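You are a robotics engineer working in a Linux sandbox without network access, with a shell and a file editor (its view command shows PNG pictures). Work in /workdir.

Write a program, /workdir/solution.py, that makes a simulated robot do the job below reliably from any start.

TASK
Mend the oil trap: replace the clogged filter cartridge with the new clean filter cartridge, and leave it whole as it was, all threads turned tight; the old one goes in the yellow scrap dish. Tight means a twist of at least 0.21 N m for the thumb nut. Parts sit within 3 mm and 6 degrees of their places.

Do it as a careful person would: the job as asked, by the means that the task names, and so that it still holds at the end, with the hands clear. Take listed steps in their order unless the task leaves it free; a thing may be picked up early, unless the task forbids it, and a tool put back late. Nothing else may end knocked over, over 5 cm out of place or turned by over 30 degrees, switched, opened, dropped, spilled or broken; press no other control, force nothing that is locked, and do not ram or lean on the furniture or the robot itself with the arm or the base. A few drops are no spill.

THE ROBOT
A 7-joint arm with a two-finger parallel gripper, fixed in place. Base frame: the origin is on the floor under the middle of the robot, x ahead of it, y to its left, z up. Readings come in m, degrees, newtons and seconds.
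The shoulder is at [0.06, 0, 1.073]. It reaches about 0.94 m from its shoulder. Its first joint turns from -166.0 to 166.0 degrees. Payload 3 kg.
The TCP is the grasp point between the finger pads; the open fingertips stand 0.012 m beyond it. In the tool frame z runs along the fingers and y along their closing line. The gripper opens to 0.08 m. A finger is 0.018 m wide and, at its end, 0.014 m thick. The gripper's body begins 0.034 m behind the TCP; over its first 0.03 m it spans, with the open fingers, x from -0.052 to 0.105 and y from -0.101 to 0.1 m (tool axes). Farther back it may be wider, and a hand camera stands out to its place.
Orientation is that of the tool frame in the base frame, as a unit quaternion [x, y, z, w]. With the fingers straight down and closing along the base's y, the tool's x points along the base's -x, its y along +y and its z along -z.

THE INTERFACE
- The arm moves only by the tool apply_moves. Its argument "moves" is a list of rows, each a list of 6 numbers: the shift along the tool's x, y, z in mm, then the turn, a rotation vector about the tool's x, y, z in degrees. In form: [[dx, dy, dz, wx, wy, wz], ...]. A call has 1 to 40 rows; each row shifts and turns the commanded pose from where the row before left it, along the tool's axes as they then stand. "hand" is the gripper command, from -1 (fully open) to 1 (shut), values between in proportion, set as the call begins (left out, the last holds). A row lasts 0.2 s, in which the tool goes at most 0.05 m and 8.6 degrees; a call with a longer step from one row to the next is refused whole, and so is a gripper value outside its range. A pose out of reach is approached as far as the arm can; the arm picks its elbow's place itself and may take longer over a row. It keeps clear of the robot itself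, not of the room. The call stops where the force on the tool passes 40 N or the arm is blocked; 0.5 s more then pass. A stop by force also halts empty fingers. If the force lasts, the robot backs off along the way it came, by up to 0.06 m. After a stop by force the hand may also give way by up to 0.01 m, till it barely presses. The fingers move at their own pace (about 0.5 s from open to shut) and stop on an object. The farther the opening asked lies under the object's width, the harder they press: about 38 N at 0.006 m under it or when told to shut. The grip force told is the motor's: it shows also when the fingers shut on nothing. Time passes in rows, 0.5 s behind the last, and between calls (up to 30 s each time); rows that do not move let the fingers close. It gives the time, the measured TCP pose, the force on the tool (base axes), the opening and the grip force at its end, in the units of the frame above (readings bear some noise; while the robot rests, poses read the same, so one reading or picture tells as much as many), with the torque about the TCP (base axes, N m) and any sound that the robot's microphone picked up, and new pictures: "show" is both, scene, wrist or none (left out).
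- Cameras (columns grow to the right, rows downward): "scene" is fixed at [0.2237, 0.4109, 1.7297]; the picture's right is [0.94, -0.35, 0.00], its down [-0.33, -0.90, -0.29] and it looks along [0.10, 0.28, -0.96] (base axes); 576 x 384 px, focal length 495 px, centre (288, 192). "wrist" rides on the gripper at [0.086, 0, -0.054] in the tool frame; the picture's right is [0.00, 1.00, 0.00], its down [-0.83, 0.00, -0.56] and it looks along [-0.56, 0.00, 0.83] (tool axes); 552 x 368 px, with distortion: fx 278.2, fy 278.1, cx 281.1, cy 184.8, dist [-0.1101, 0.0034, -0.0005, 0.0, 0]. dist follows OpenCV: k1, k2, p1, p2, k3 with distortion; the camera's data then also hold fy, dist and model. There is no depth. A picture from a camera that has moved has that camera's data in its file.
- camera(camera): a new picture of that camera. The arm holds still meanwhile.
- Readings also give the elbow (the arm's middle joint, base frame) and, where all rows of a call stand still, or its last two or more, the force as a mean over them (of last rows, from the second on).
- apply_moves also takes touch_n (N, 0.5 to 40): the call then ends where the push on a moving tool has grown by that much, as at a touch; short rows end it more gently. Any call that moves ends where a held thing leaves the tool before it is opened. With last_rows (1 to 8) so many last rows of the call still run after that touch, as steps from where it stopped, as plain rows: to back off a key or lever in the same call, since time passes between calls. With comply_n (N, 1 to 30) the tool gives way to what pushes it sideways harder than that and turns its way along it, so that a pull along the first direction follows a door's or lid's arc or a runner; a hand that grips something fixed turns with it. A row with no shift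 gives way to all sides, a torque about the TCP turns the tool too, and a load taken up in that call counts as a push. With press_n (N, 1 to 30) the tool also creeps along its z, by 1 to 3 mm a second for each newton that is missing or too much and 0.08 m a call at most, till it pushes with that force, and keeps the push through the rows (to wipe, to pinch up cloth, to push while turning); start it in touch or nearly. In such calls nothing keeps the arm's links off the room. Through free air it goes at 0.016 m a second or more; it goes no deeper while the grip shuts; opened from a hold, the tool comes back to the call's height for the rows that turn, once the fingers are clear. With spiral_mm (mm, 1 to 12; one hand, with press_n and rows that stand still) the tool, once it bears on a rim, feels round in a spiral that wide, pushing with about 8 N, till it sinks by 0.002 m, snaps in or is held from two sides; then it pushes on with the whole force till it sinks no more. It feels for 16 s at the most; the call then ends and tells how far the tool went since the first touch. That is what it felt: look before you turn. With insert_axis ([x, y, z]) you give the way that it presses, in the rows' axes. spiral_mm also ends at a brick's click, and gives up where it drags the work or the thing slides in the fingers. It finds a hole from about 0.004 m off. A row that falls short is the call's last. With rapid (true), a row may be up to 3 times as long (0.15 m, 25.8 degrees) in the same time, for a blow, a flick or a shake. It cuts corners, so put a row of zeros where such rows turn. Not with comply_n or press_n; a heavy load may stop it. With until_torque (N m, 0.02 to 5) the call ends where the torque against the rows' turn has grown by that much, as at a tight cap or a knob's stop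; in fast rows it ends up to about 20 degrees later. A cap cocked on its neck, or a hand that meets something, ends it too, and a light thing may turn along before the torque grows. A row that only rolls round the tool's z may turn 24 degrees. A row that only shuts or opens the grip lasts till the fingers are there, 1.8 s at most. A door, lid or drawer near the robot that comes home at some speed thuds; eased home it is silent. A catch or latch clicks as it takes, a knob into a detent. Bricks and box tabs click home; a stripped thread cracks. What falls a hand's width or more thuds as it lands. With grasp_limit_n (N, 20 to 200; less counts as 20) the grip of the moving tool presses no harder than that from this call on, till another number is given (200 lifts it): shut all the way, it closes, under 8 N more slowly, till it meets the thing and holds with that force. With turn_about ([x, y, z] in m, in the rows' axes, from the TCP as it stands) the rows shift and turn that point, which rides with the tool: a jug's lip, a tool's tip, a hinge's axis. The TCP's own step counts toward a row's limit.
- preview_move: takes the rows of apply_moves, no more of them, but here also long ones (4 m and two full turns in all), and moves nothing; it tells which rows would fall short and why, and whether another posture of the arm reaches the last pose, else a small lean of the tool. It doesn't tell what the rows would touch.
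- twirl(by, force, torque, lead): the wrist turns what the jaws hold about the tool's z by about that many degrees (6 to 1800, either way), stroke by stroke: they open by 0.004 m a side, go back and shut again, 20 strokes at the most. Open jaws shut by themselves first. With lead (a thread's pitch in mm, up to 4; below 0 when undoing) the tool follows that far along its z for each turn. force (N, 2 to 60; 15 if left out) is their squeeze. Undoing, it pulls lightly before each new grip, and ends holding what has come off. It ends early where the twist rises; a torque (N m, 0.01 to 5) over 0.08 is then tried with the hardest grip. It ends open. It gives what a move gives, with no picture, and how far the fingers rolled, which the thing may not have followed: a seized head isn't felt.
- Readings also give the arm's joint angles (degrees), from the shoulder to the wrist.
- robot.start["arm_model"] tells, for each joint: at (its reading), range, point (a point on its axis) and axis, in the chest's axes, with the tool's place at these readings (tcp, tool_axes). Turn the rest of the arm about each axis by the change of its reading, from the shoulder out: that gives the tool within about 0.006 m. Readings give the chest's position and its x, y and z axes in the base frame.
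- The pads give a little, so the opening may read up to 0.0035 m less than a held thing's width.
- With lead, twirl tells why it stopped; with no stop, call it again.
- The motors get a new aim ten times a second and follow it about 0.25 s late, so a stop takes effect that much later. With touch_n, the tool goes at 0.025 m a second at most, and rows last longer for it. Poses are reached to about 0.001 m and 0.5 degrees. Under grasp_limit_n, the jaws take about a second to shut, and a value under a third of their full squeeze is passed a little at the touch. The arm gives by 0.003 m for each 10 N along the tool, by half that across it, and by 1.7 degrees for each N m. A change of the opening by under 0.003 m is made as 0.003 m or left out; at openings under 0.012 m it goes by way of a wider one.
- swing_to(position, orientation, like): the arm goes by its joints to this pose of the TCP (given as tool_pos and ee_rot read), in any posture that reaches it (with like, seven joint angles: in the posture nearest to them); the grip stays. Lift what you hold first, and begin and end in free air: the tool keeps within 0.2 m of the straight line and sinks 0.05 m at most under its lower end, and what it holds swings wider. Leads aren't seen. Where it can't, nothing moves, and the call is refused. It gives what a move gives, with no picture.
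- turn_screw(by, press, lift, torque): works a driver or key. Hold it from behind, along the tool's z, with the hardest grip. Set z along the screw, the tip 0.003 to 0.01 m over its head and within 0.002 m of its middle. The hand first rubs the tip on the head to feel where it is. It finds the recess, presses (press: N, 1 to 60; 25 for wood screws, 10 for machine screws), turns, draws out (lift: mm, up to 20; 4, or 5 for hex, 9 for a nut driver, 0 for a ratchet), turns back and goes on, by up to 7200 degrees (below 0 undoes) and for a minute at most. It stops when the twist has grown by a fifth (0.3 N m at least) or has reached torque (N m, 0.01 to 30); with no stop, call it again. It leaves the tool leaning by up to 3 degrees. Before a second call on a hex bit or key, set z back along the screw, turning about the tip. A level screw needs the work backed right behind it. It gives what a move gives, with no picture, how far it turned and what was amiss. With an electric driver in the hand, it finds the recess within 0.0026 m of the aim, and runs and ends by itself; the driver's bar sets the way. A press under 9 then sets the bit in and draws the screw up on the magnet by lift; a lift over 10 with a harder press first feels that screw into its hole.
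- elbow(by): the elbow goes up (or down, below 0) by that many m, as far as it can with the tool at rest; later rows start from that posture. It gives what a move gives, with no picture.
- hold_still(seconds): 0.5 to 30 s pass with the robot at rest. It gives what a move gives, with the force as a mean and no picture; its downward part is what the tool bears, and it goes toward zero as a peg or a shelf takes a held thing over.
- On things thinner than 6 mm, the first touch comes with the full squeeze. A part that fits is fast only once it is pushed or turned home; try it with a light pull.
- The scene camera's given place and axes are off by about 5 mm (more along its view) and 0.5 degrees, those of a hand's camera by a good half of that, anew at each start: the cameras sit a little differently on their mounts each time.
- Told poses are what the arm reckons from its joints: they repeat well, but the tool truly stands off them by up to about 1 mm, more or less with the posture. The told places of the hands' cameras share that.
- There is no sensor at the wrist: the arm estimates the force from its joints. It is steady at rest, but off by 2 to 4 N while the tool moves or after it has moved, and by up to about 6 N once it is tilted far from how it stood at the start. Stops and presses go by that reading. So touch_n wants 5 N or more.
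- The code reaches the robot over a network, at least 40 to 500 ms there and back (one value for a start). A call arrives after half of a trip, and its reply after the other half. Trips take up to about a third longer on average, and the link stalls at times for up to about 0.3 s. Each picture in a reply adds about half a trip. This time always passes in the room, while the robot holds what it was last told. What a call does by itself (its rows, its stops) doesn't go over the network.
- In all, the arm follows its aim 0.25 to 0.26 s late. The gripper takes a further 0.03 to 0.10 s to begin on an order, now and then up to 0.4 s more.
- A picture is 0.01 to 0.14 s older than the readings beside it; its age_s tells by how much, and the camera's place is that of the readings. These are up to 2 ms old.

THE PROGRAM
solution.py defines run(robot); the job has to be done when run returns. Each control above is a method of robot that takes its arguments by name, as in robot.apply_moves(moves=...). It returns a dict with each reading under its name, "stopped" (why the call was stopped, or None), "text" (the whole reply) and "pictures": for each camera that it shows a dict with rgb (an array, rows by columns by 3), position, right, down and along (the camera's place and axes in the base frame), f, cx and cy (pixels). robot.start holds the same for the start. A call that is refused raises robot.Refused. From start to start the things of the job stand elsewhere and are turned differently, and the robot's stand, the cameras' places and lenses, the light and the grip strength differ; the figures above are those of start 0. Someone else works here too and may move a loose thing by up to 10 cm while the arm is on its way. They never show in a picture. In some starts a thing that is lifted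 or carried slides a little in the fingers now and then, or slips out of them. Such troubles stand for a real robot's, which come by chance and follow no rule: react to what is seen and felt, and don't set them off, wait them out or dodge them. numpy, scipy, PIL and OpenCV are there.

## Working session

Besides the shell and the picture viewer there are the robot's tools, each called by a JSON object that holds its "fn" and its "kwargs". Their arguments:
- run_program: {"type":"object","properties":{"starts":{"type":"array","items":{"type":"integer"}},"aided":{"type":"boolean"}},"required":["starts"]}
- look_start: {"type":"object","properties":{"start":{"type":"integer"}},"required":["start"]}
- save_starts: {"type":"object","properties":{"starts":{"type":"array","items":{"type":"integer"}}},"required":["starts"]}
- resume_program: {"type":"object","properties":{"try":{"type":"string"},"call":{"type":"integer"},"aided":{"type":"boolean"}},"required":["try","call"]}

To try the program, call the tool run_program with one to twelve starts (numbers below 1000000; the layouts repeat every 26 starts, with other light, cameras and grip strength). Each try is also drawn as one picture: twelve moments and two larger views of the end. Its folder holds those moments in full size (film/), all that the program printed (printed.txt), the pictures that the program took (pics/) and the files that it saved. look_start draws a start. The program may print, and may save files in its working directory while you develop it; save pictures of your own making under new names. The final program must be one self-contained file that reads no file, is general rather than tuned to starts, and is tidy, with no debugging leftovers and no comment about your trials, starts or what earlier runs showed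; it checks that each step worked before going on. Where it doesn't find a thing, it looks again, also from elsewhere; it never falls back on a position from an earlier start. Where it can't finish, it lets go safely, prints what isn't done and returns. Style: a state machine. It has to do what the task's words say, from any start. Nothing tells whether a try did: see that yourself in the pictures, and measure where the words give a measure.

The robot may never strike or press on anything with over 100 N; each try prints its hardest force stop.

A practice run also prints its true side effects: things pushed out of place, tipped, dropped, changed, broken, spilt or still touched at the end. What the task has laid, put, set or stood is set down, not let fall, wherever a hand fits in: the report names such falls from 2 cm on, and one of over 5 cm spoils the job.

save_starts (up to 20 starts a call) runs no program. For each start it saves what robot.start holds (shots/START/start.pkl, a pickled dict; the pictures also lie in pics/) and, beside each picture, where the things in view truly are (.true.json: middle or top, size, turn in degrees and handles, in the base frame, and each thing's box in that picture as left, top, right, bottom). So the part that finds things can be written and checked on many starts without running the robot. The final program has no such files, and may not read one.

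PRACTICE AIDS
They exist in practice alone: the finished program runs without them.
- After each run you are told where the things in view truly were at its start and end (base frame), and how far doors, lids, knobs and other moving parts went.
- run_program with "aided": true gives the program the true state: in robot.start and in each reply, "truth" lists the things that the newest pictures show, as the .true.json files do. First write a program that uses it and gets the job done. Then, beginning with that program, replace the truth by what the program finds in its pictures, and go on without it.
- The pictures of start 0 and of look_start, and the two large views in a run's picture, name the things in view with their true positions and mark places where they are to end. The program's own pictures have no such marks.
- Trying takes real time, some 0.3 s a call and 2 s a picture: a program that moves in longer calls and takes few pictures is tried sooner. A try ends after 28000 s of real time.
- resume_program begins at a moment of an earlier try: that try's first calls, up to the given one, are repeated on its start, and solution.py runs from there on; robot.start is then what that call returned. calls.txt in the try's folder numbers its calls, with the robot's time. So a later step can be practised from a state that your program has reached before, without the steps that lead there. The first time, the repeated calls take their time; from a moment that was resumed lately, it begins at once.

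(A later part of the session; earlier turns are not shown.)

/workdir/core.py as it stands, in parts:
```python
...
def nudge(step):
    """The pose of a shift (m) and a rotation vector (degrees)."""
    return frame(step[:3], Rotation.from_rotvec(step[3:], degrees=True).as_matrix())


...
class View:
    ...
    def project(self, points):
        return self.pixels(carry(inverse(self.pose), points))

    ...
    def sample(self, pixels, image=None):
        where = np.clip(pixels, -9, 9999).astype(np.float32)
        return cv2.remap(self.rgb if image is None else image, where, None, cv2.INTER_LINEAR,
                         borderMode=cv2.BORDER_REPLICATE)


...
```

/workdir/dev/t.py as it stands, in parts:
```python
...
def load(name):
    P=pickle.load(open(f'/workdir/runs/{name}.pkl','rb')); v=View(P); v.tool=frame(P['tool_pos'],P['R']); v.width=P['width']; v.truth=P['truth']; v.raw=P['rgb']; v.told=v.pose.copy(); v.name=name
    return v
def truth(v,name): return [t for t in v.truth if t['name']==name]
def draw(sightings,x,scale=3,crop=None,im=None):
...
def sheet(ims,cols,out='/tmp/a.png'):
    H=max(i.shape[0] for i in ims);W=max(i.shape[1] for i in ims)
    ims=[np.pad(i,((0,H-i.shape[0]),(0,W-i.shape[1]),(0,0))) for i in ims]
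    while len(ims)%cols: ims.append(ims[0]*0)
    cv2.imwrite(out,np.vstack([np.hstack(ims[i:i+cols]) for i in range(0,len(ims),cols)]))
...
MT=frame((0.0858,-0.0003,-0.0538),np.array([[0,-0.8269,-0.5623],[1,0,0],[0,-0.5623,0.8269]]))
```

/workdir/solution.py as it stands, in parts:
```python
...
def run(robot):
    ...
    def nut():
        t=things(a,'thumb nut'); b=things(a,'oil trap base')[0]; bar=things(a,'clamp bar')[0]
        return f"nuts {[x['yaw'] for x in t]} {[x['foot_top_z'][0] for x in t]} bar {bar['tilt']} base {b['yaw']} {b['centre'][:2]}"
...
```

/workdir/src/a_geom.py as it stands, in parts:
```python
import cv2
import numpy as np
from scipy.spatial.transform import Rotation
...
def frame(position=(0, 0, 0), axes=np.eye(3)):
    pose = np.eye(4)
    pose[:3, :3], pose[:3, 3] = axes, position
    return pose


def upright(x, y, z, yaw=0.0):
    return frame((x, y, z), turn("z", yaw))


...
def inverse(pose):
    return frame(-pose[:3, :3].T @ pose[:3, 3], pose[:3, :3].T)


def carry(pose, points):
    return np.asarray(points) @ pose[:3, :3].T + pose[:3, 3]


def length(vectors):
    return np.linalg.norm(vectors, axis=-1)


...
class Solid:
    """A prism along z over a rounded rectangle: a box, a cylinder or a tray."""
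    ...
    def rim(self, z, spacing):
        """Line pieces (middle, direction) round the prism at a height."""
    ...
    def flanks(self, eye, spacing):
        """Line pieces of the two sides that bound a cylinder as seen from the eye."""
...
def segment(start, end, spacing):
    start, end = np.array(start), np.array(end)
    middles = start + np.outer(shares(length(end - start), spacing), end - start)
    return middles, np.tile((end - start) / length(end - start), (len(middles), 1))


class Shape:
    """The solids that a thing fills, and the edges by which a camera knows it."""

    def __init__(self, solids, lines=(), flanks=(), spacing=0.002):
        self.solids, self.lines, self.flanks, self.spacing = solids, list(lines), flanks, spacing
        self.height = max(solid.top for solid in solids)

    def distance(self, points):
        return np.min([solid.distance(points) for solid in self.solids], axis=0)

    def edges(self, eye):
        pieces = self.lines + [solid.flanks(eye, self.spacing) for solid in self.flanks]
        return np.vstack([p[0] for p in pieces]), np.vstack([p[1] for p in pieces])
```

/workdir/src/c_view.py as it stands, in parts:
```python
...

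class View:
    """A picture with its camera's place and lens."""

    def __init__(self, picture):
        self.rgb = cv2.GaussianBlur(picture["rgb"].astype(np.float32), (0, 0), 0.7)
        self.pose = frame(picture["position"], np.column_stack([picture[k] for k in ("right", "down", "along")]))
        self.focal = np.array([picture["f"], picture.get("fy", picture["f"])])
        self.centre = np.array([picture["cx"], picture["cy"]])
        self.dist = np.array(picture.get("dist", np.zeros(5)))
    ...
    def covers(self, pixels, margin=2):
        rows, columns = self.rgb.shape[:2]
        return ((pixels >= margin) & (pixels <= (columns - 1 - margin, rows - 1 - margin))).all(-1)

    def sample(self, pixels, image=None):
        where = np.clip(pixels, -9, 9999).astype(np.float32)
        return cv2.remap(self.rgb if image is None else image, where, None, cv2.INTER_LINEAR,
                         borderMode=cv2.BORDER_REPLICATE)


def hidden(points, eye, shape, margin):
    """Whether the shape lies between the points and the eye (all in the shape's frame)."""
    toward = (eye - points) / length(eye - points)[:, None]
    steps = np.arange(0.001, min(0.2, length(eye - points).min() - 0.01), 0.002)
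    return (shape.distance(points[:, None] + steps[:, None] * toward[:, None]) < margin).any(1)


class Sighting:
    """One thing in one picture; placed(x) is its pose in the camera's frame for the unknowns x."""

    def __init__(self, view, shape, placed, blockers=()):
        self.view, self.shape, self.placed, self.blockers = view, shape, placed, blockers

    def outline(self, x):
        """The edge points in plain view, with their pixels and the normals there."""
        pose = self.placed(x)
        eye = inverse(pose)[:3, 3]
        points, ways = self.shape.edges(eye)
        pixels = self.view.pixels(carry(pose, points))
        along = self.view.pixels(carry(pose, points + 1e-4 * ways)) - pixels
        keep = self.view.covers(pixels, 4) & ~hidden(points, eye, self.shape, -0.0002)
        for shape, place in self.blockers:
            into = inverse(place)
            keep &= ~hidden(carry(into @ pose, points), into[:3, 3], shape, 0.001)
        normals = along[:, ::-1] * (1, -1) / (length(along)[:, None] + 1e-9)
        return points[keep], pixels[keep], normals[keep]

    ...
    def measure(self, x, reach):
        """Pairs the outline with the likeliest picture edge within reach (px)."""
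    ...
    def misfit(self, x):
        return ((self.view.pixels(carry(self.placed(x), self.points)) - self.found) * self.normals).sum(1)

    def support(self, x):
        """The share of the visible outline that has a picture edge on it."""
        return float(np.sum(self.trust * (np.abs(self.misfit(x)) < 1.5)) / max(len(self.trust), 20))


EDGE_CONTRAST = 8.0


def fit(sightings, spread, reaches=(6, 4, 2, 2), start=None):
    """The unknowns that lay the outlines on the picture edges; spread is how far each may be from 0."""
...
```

```bash
cd /workdir
cat > /tmp/e5.py <<'E'
import sys; sys.path.insert(0,'/workdir/dev')
from t import *
D=nudge([-0.0004,0.0016,0.002,-0.06,0.14,0.09])
def ortho(name,c,z,half,res):
    v=load(name); v.pose=v.tool@MT@D; v.rgb=v.raw.astype(np.float32)
    g=np.arange(-half,half,res); X,Y=np.meshgrid(c[0]+g,c[1]-g)
    im=v.sample(v.project(np.dstack([X,Y,X*0+z])))[:,:,::-1]
    im=(255*(im/255)**0.7).astype(np.uint8).copy()
    for k in np.arange(0,2*half,0.005)/res: cv2.line(im,(int(k),0),(int(k),8),(0,0,255)); cv2.line(im,(0,int(k)),(8,int(k)),(0,0,255))
    return im
ims=[ortho('010_start3/whole_70',(0.2295,0.558),0.848,0.02,0.00008),ortho('010_start3/whole_70',(0.3415,0.556),0.848,0.02,0.00008),ortho('010_start3/nutpark0',(0.42,0.489),0.743,0.02,0.00008),
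 ortho('010_start3/whole_0',(0.468,0.573),0.778,0.025,0.0001),ortho('010_start3/empty_0',(0.285,0.557),0.7624,0.04,0.00016),ortho('010_start3/dish_0',(0.18,0.689),0.752,0.075,0.0003)]
sheet(ims,3)
E
python /tmp/e5.py
```

```text
(no output)
```

View /tmp/a.png

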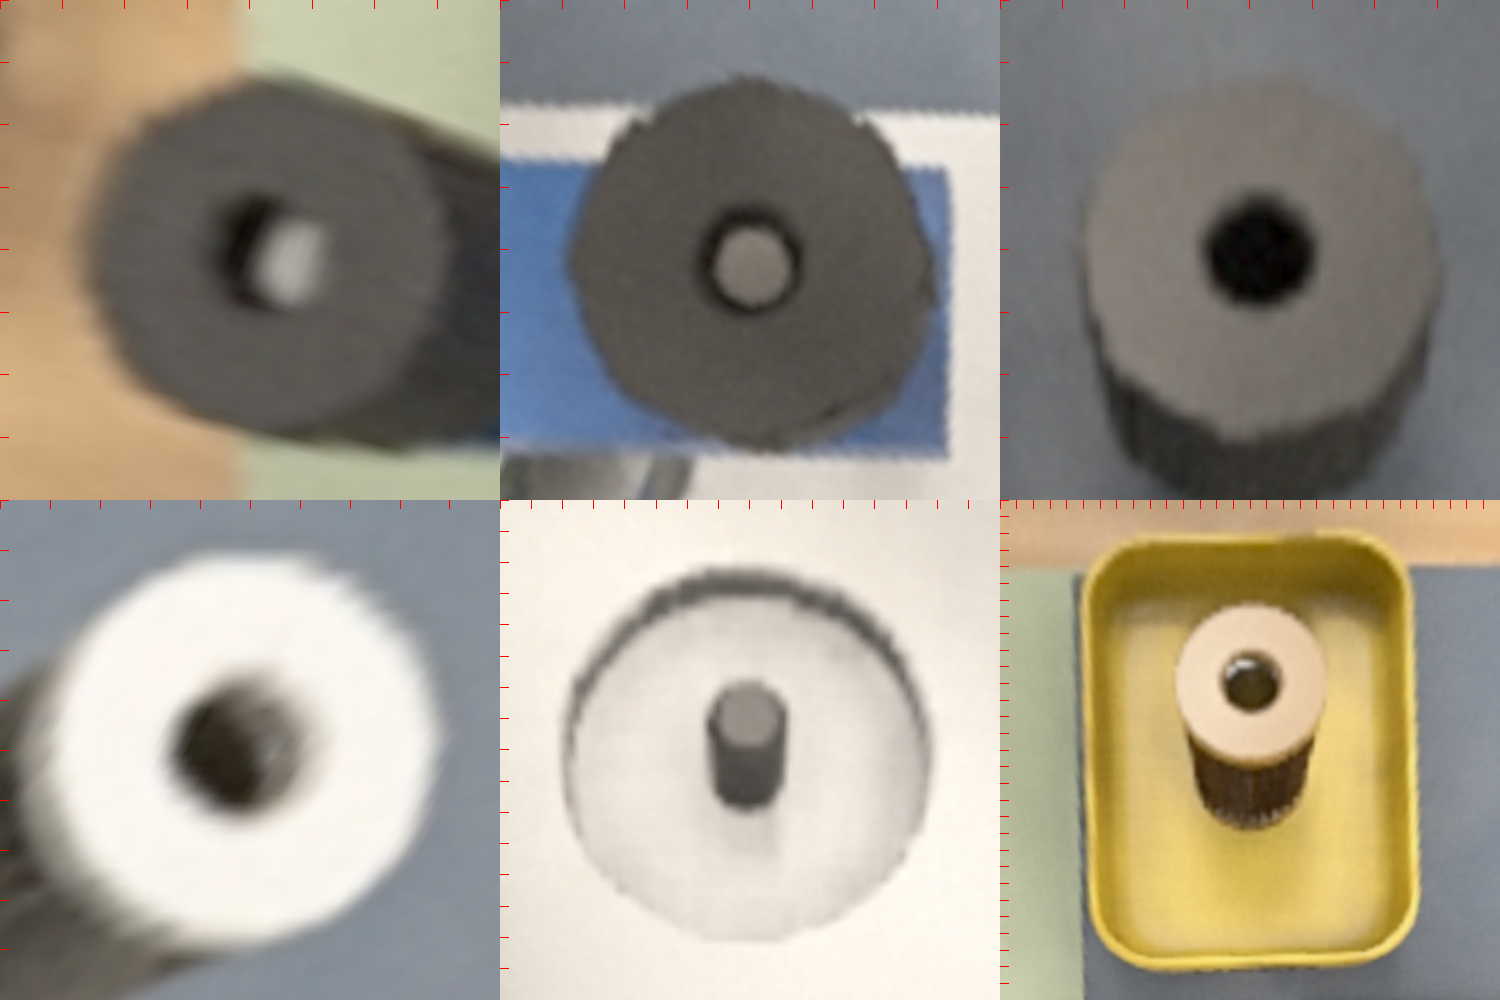

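```bash
cd /workdir && python - <<'E'
s=open('src/a_geom.py').read()
i=s.index('class Shape:')
s=s[:i]+'''class Shape:
    """The solids that a thing fills, and the edges and the colour by which a camera knows it."""

    def __init__(self, solids, lines=(), flanks=(), spots=(), paint=None, glass=False):
        self.solids, self.lines, self.flanks = solids, list(lines), flanks
        self.spots, self.paint, self.glass = np.array(spots), paint, glass
        self.height = max(solid.top for solid in solids)
        self.span = max(length(np.abs(solid.at) + solid.half) + solid.radius for solid in solids)

    def distance(self, points):
        return np.min([solid.distance(points) for solid in self.solids], axis=0)

    def hides(self, points, eye, margin=-0.0002):
        """Whether the shape lies between the points and the eye (all in its own frame)."""
        far = length(eye - points)
        steps = np.arange(0.001, min(0.16, far.min(initial=1.0) - 0.01), 0.002)
        path = points[:, None] + steps[:, None] * ((eye - points) / far[:, None])[:, None]
        return (self.distance(path) < margin).any(1)

    def edges(self, eye):
        """The edge pieces that show from the eye; of glass only the outer contour."""
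        pieces = self.lines + [solid.flanks(eye, 0.002) for solid in self.flanks]
        points, ways = (np.vstack(column) for column in zip(*pieces))
        keep = ~self.hides(points, eye)
        if self.glass:
            keep &= ~self.hides(points, 2 * points - eye)
        return points[keep], ways[keep]
'''
open('src/a_geom.py','w').write(s)
s=open('src/c_view.py').read()
i=s.index('def hidden('); j=s.index('class Sighting')
s=s[:i]+s[j:]
s=s.replace('''        eye = inverse(pose)[:3, 3]
        points, ways = self.shape.edges(eye)
''','''        points, ways = self.shape.edges(inverse(pose)[:3, 3])
''').replace("keep = self.view.covers(pixels, 4) & ~hidden(points, eye, self.shape, -0.0002)","keep = self.view.covers(pixels, 4)").replace("keep &= ~hidden(carry(into @ pose, points), into[:3, 3], shape, 0.001)","keep &= ~shape.hides(carry(into @ pose, points), into[:3, 3], 0.0008)")
s=s.replace('''

EDGE_CONTRAST = 8.0
''','')
s=s.replace('''class View:''','''EDGE_CONTRAST = 6.0  # grey levels across 2 px at which an edge counts half


class View:''')
s=s.replace('''    def sample(self, pixels, image=None):
        where = np.clip(pixels, -9, 9999).astype(np.float32)
        return cv2.remap(self.rgb if image is None else image, where, None, cv2.INTER_LINEAR,
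                         borderMode=cv2.BORDER_REPLICATE)
''','''    def sample(self, pixels, image=None):
        """The picture (or an image like it) at a table of pixels; 0 outside."""
        where = np.clip(pixels, -9, 9999).astype(np.float32)
        blocks = [cv2.remap(self.rgb if image is None else image, where[first:first + 30000], None, cv2.INTER_LINEAR)
                  for first in range(0, len(where), 30000)]
        return np.concatenate(blocks)

    @cached_property
    def grain(self):
        """The direction of the edges at each pixel, as a doubled angle of length up to 1."""
        dx, dy = (cv2.Sobel(self.rgb, cv2.CV_32F, *order, scale=0.25) for order in ((1, 0), (0, 1)))
        xx, yy, xy = (dx * dx).sum(2), (dy * dy).sum(2), (dx * dy).sum(2)
        grain = np.dstack([xx - yy, 2 * xy]) / (xx + yy + 2 * EDGE_CONTRAST ** 2)[..., None]
        return cv2.GaussianBlur(grain, (0, 0), 1.2)

    def likeness(self, points, ways):
        """For each row of edge pieces (in the camera's frame), how well the picture shows them."""
        pixels = self.pixels(points)
        along = self.pixels(points + 1e-4 * ways) - pixels
        dx, dy = along[..., 0], along[..., 1]
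        grain = self.sample(pixels, self.grain)
        return ((grain[..., 0] * (dy * dy - dx * dx) - grain[..., 1] * 2 * dx * dy) / (dx * dx + dy * dy + 1e-12)).mean(1)
''')
open('src/c_view.py','w').write(s)
s=open('src/a_geom.py').read().replace('import cv2\n','from functools import cached_property\n\nimport cv2\n')
open('src/a_geom.py','w').write(s)
E
cat > src/b_parts.py <<'E'


# ----------------------------------------------------------------- the things
# Each thing's frame stands in the middle of its foot; lengths are in metres.

def ramp(value, low, high):
    return np.clip((value - low) / (high - low), 0, 1)


def tones(rgb):
    """Brightness, blueness and greenness of colours."""
    red, green, blue = np.moveaxis(np.log(rgb + 6.0), -1, 0)
    return rgb[..., 1], blue - red, green - (red + blue) / 2


def slate(light, blue, green):
    return ramp(blue, -0.12, -0.02) * ramp(blue, 0.75, 0.6) * ramp(light, 165, 145) * ramp(light, 40, 55) \
        * ramp(np.abs(green), 0.12, 0.08)


def cobalt(light, blue, green):
    return ramp(blue, 0.1, 0.55) * ramp(light, 35, 50)


def yellow(light, blue, green):
    return ramp(green, 0.13, 0.22) * ramp(blue, -0.3, -0.5)


def pale(light, blue, green):
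    return ramp(light, 85, 130) * ramp(blue, -0.5, -0.35) * ramp(np.abs(green), 0.12, 0.07)


def charcoal(light, blue, green):
    return ramp(light, 150, 120) * ramp(blue, 0.2, 0.05) * ramp(blue, -0.55, -0.4) * ramp(np.abs(green), 0.14, 0.08)


def tan(light, blue, green):
    return ramp(blue, -0.25, -0.45) * ramp(green, 0.2, 0.13)


def ring(radius, z, spacing=0.002, at=(0, 0)):
    return Solid(z, z, radius=radius, at=at).rim(z, spacing)


def patch(half_x, half_y, z, count=(4, 3)):
    return [(x, y, z) for x in np.linspace(-half_x, half_x, count[0]) for y in np.linspace(-half_y, half_y, count[1])]


BOARD_TOP = 0.728
BOARD_THICKNESS = 0.008
STUD_SPACING = 0.056
STUD_TOP = 0.117
BLOCK_TOP = 0.0344
RECESS_FLOOR = 0.027
BAR_SEAT = 0.093
NUT_SEAT = 0.105
DISH_FLOOR = 0.004
THREAD_PITCH = 0.00125


def board_shape():
    slab = Solid(-BOARD_THICKNESS, 0, (0.25, 0.155))
    return Shape([slab], [slab.rim(0, 0.01)], spots=patch(0.235, 0.14, 0, (9, 6)), paint=slate)


def base_shape():
    block = Solid(0, BLOCK_TOP, (0.078, 0.046))
    barbs = Solid(0.01, 0.026, (0.101, 0.007))
    studs = [Solid(BLOCK_TOP, STUD_TOP, radius=0.004, at=(side * STUD_SPACING, 0)) for side in (-1, 1)]
    return Shape([block, barbs, *studs], [block.rim(BLOCK_TOP, 0.003)], spots=patch(0.06, 0.037, BLOCK_TOP, (4, 2)),
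                 paint=pale)


def bar_shape():
    bar = Solid(0, 0.012, (0.071, 0.013))
    holes = [ring(0.0055, 0.012, 0.0015, (side * STUD_SPACING, 0)) for side in (-1, 1)]
    return Shape([bar], [bar.rim(0.012, 0.002), bar.rim(0, 0.003), *holes], spots=patch(0.035, 0.007, 0.012, (5, 2)),
                 paint=cobalt)


def nut_shape():
    head, hub = Solid(0.005, 0.015, radius=0.0141), Solid(0, 0.005, radius=0.008)
    return Shape([head, hub], [head.rim(0.015, 0.0015), head.rim(0.005, 0.002), ring(0.0043, 0.015, 0.001)], [head],
                 ring(0.009, 0.015, 0.008)[0], charcoal)


def cartridge_shape(paint):
    caps = [Solid(0, 0.0035, radius=0.019), Solid(0.0465, 0.05, radius=0.019)]
    pleats = Solid(0.0035, 0.0465, radius=0.018)
    lines = [ring(0.019, z) for z in (0, 0.05)] + [ring(0.0072, z) for z in (0, 0.05)]
    return Shape([*caps, pleats], lines, [pleats], ring(0.013, 0.05, 0.01)[0], paint)


def bowl_shape():
    glass = Solid(0, 0.0655, radius=0.029)
    return Shape([glass], [glass.rim(0, 0.002), glass.rim(0.0655, 0.002)], [glass], glass=True)


def dish_shape():
    tray = Solid(0, 0.024, (0.032, 0.047), 0.018)
    return Shape([tray], [tray.rim(0.024, 0.004)], spots=patch(0.025, 0.04, 0.016), paint=yellow)


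def finger_shape(opening):
    """The two fingers in the tool's frame, with the edges that the hand's camera sees of them."""
    solids, lines = [], []
    for side in (-1, 1):
        def at(x, out, z):
            return x, side * (opening / 2 + out), z

        for foot, top, near, far in ((-0.005, 0.0095, 0, 0.0135), (-0.012, -0.005, 0.009, 0.0195),
                                     (-0.019, -0.012, 0.012, 0.024), (-0.034, -0.019, 0.004, 0.027)):
            solids.append(Solid(foot, top, (0.0088, (far - near) / 2), at=at(0, (near + far) / 2, 0)[:2]))
        for start, end in FINGER_EDGES:
            lines.append(segment(at(*start), at(*end), 0.001))
    return Shape(solids, lines)


FINGER_EDGES = [((0.009, 0.001, 0.0095), (0.009, 0.013, 0.0095)),
                ((0.009, 0.009, 0.0085), (0.009, 0.009, -0.004)),
                ((0.009, 0.0137, 0.0085), (0.009, 0.0137, -0.004)),
                ((0.007, 0.0083, -0.005), (-0.008, 0.0083, -0.005)),
                ((-0.009, 0.001, -0.005), (-0.009, 0.0075, -0.005)),
                ((0.009, 0.0165, -0.007), (0.009, 0.026, -0.021))]
BOARD, BASE, BAR, NUT, BOWL, DISH = board_shape(), base_shape(), bar_shape(), nut_shape(), bowl_shape(), dish_shape()
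CLEAN, CLOGGED = cartridge_shape(pale), cartridge_shape(tan)
E
cat > /tmp/e6.py <<'E'
import sys; sys.path.insert(0,'/workdir/dev')
from t import *
res={}
def fshape(w):
    f=finger_shape(w); f.edges=lambda eye,f=f:tuple(np.vstack(c) for c in zip(*f.lines)); return f
for run in ['018_start%d'%s for s in (0,1,4,8,11,17,21,22,26,43)]+['010_start3']:
    V=[load(f'{run}/{n}') for n in (('cal0','cal1','cal2','cal3') if run[2]=='8' else ('whole_0','whole_70','whole_-70'))]
    t=truth(V[0],'oil trap base')[0]; T=upright(*t['centre'][:2],0.728,t['yaw'])
    # coarse on fingers
    v=V[0]; P,W=fshape(v.width).edges(None); I=inverse(MT); P=carry(I,P); W=W@I[:3,:3].T
    g=np.arange(-0.008,0.0081,0.0007); sh=np.stack(np.meshgrid(g,g,g*1.3),-1).reshape(-1,3)
    sc=sum(u.likeness(P[None]-sh[:,None],W[None]) for u in V[:3]); x0=sh[sc.argmax()]
    F=[Sighting(v,fshape(v.width),lambda x:inverse(MT@nudge(x[:6]))) for v in V]
    xf=fit(F,[.003]*3+[.3]*3,(4,3,2),np.r_[x0,0,0,0])
    S=[]
    for v in V[:3]:
        C=lambda x,v=v: inverse(v.tool@MT@nudge(x[:6]))
        bl=[(BOWL,C(xf)@T@frame((0,0,0.027))),(finger_shape(v.width),inverse(MT@nudge(xf))),(BAR,C(xf)@T@frame((0,0,0.093)))]+[(NUT,C(xf)@T@frame((s*0.056,0,0.105))) for s in (-1,1)]
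        S.append(Sighting(v,BASE,lambda x,C=C:C(x)@T@upright(x[6],x[7],x[9],x[8]),bl))
    sp=[.003]*3+[.3]*3+[.002,.002,1,.002]
    xb=fit(S,sp[:-1]+[1e-5],(6,4,3,2,2),np.r_[xf,0,0,0,0])
    for f in F: f.measure(xb,4)
    for f in F:
        n0=0
        m=f.misfit(xb)
        allp,allw=f.shape.edges(None)
        for k,(pts,ws) in enumerate(f.shape.lines):
            idx=[i for i,p in enumerate(f.points) if (abs(pts-p).sum(1)<1e-9).any() and f.trust[i]>0.6]
            if len(idx)>3: res.setdefault((k%6,),[]).append(np.median(m[idx])*(1 if k<6 else -1))
    xj=fit(S+F,sp,(3,2,2),xb)
    print(run,'coarse',(x0*1e3).round(1),'fing',(xf[:3]*1e3).round(1),xf[3:].round(2),'blk',(xb[:3]*1e3).round(1),xb[3:6].round(2),'joint',(xj[:3]*1e3).round(1),xj[3:6].round(2),(xj[[6,7,9]]*1e3).round(1),np.round([s.support(xj) for s in S+F],2))
    if run=='018_start11': sheet([draw([F[i]],xj,4,(60,230,500,368)) for i in (0,1,3)],1)
for k,v in res.items(): print(k,np.round(np.median(v),2),np.round(np.std(v),2),len(v))
E
python /tmp/e6.py
```

```text
018_start0 coarse [-3.1 -0.3  4.2] fing [-2.5 -1.   4.1] [-0.47  0.01  0.3 ] blk [-2.3  0.3  2.8] [0.19 0.05 0.15] joint [-3.1  0.   3.6] [0.23 0.27 0.17] [-0.9 -0.3 -0.8] [0.99 0.99 0.89 0.94 0.92 0.94 0.87]
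018_start1 coarse [ 1.1 -2.4  5.1] fing [ 0.9 -3.3  6. ] [-0.86  0.19  0.14] blk [ 0.1 -1.6  4.4] [-0.19  0.41  0.29] joint [ 0.6 -2.1  5.5] [-0.13  0.31  0.1 ] [ 1.3 -0.1 -1.1] [1.   1.   0.99 0.97 0.98 0.96 0.86]
018_start4 coarse [-0.3  1.1  4.2] fing [-0.4  0.7  4.6] [-0.5   0.18  0.24] blk [0.1 1.3 3.7] [-0.02  0.18  0.11] joint [-0.9  1.6  4.2] [0.11 0.42 0.16] [-0.3  0.2 -0.3] [0.99 1.   0.99 0.95 0.96 0.94 0.89]
018_start8 coarse [1.1 3.9 4.2] fing [1.1 2.7 4.9] [-0.69  0.09  0.11] blk [1.3 3.8 3.5] [-0.2   0.14  0.03] joint [0.5 3.6 4.5] [-0.09  0.34 -0.  ] [-0.  -0.6 -1. ] [0.99 1.   0.99 0.97 0.96 0.97 0.96]
018_start11 coarse [1.1 0.4 5.1] fing [ 0.7 -0.9  5.4] [-0.75 -0.03 -0.21] blk [0.7 0.7 4.1] [-0.16  0.04  0.01] joint [-0.  -0.1  5. ] [-0.22  0.29 -0.31] [-0.2 -0.4 -1. ] [0.99 1.   0.99 0.93 0.96 0.96 0.85]
018_start17 coarse [ 1.1 -0.3 -0.4] fing [ 0.8 -1.7  0.3] [-0.86  0.02  0.01] blk [2.3 0.6 0. ] [ 0.07 -0.16 -0.13] joint [ 0.3 -0.2 -0.1] [-0.01  0.27 -0.19] [-0.2 -0.3 -0.6] [1.   0.99 0.62 0.69 0.67 0.74 0.84]
018_start21 coarse [0.4 0.4 7.8] fing [-0.  -0.4  8.2] [-0.64  0.17 -0.35] blk [0.4 1.  6.7] [ 0.05  0.06 -0.04] joint [-0.6  0.7  7.7] [ 0.12  0.43 -0.48] [ 0.2 -1.6 -1. ] [0.98 0.99 0.64 0.95 0.97 0.98 0.85]
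018_start22 coarse [-1.   0.4 -4. ] fing [-0.8 -0.5 -4.1] [-0.49 -0.01  0.09] blk [-0.7  1.4 -4.6] [ 0.32  0.04 -0.  ] joint [-1.2  0.4 -4.5] [0.07 0.14 0.03] [-1.  -0.6 -0.2] [1.   1.   0.97 0.93 0.96 0.95 0.91]
018_start26 coarse [1.1 1.8 5.1] fing [0.7 0.7 5.9] [-0.72  0.04 -0.13] blk [1.5 2.4 4.4] [-0.04 -0.07 -0.03] joint [0.1 1.6 5.5] [-0.09  0.34 -0.25] [-0.6  0.9 -1.1] [1.   1.   0.88 0.96 0.97 0.95 0.94]
018_start43 coarse [0.4 1.8 3.3] fing [1.  0.4 4.3] [-0.85 -0.15  0.05] blk [1.3 2.3 3.7] [-0.   -0.1  -0.03] joint [0.6 1.2 3.8] [-0.28  0.05  0.02] [-0.7  0.6 -0.2] [1.   1.   1.   0.91 0.93 0.96 0.87]
010_start3 coarse [-0.3  1.8  2.3] fing [-0.4  1.   2.5] [-0.57  0.06  0.01] blk [-0.5  1.3  1.5] [-0.12  0.14  0.1 ] joint [-1.   2.1  2. ] [ 0.15  0.31 -0.07] [ 0.5 -0.4 -0.4] [1.   1.   0.99 0.98 0.94 0.95]
(0,) -1.41 0.97 86
(1,) -0.01 1.36 83
(2,) 0.39 1.52 86
(3,) 1.81 1.58 85
(4,) -2.0 1.12 86
(5,) -1.32 1.37 86
```

View /tmp/a.png

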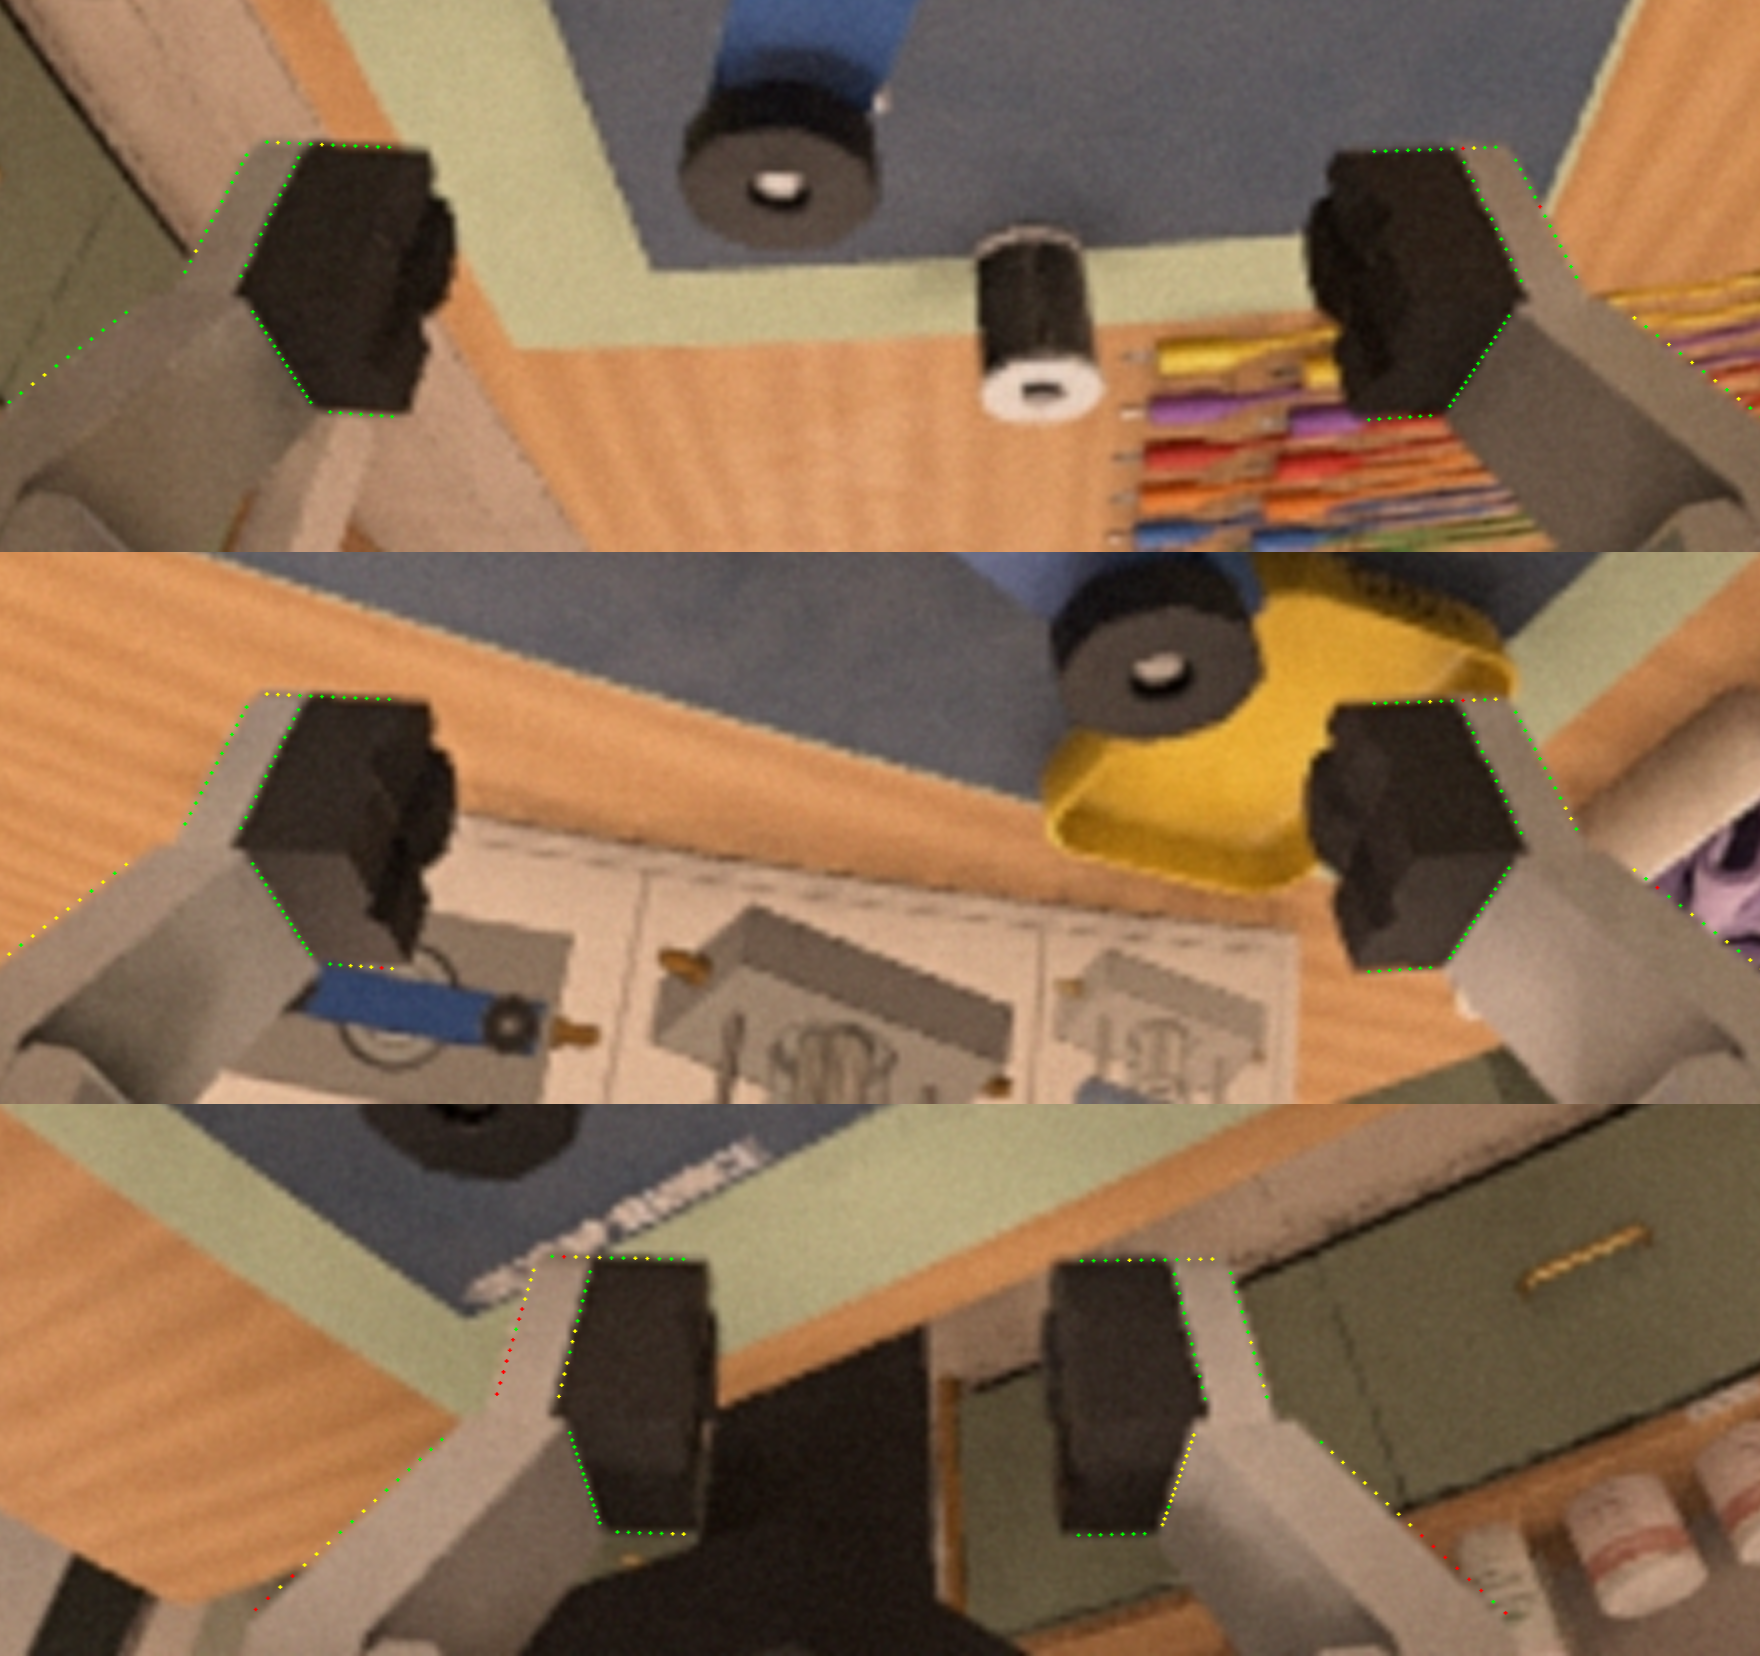

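```bash
cd /workdir; ls; wc -l src/* dev/*
```

```text
core.py
dev
pics
runs
shots
solution.py
src
start0
    133 src/a_geom.py
    126 src/b_parts.py
    129 src/c_view.py
      0 dev/__pycache__
      1 dev/last.sh
      6 dev/lg.py
     76 dev/lib.py
     16 dev/mont.py
     16 dev/pk.py
     33 dev/t.py
    536 totalwc: dev/__pycache__: Is a directory
```

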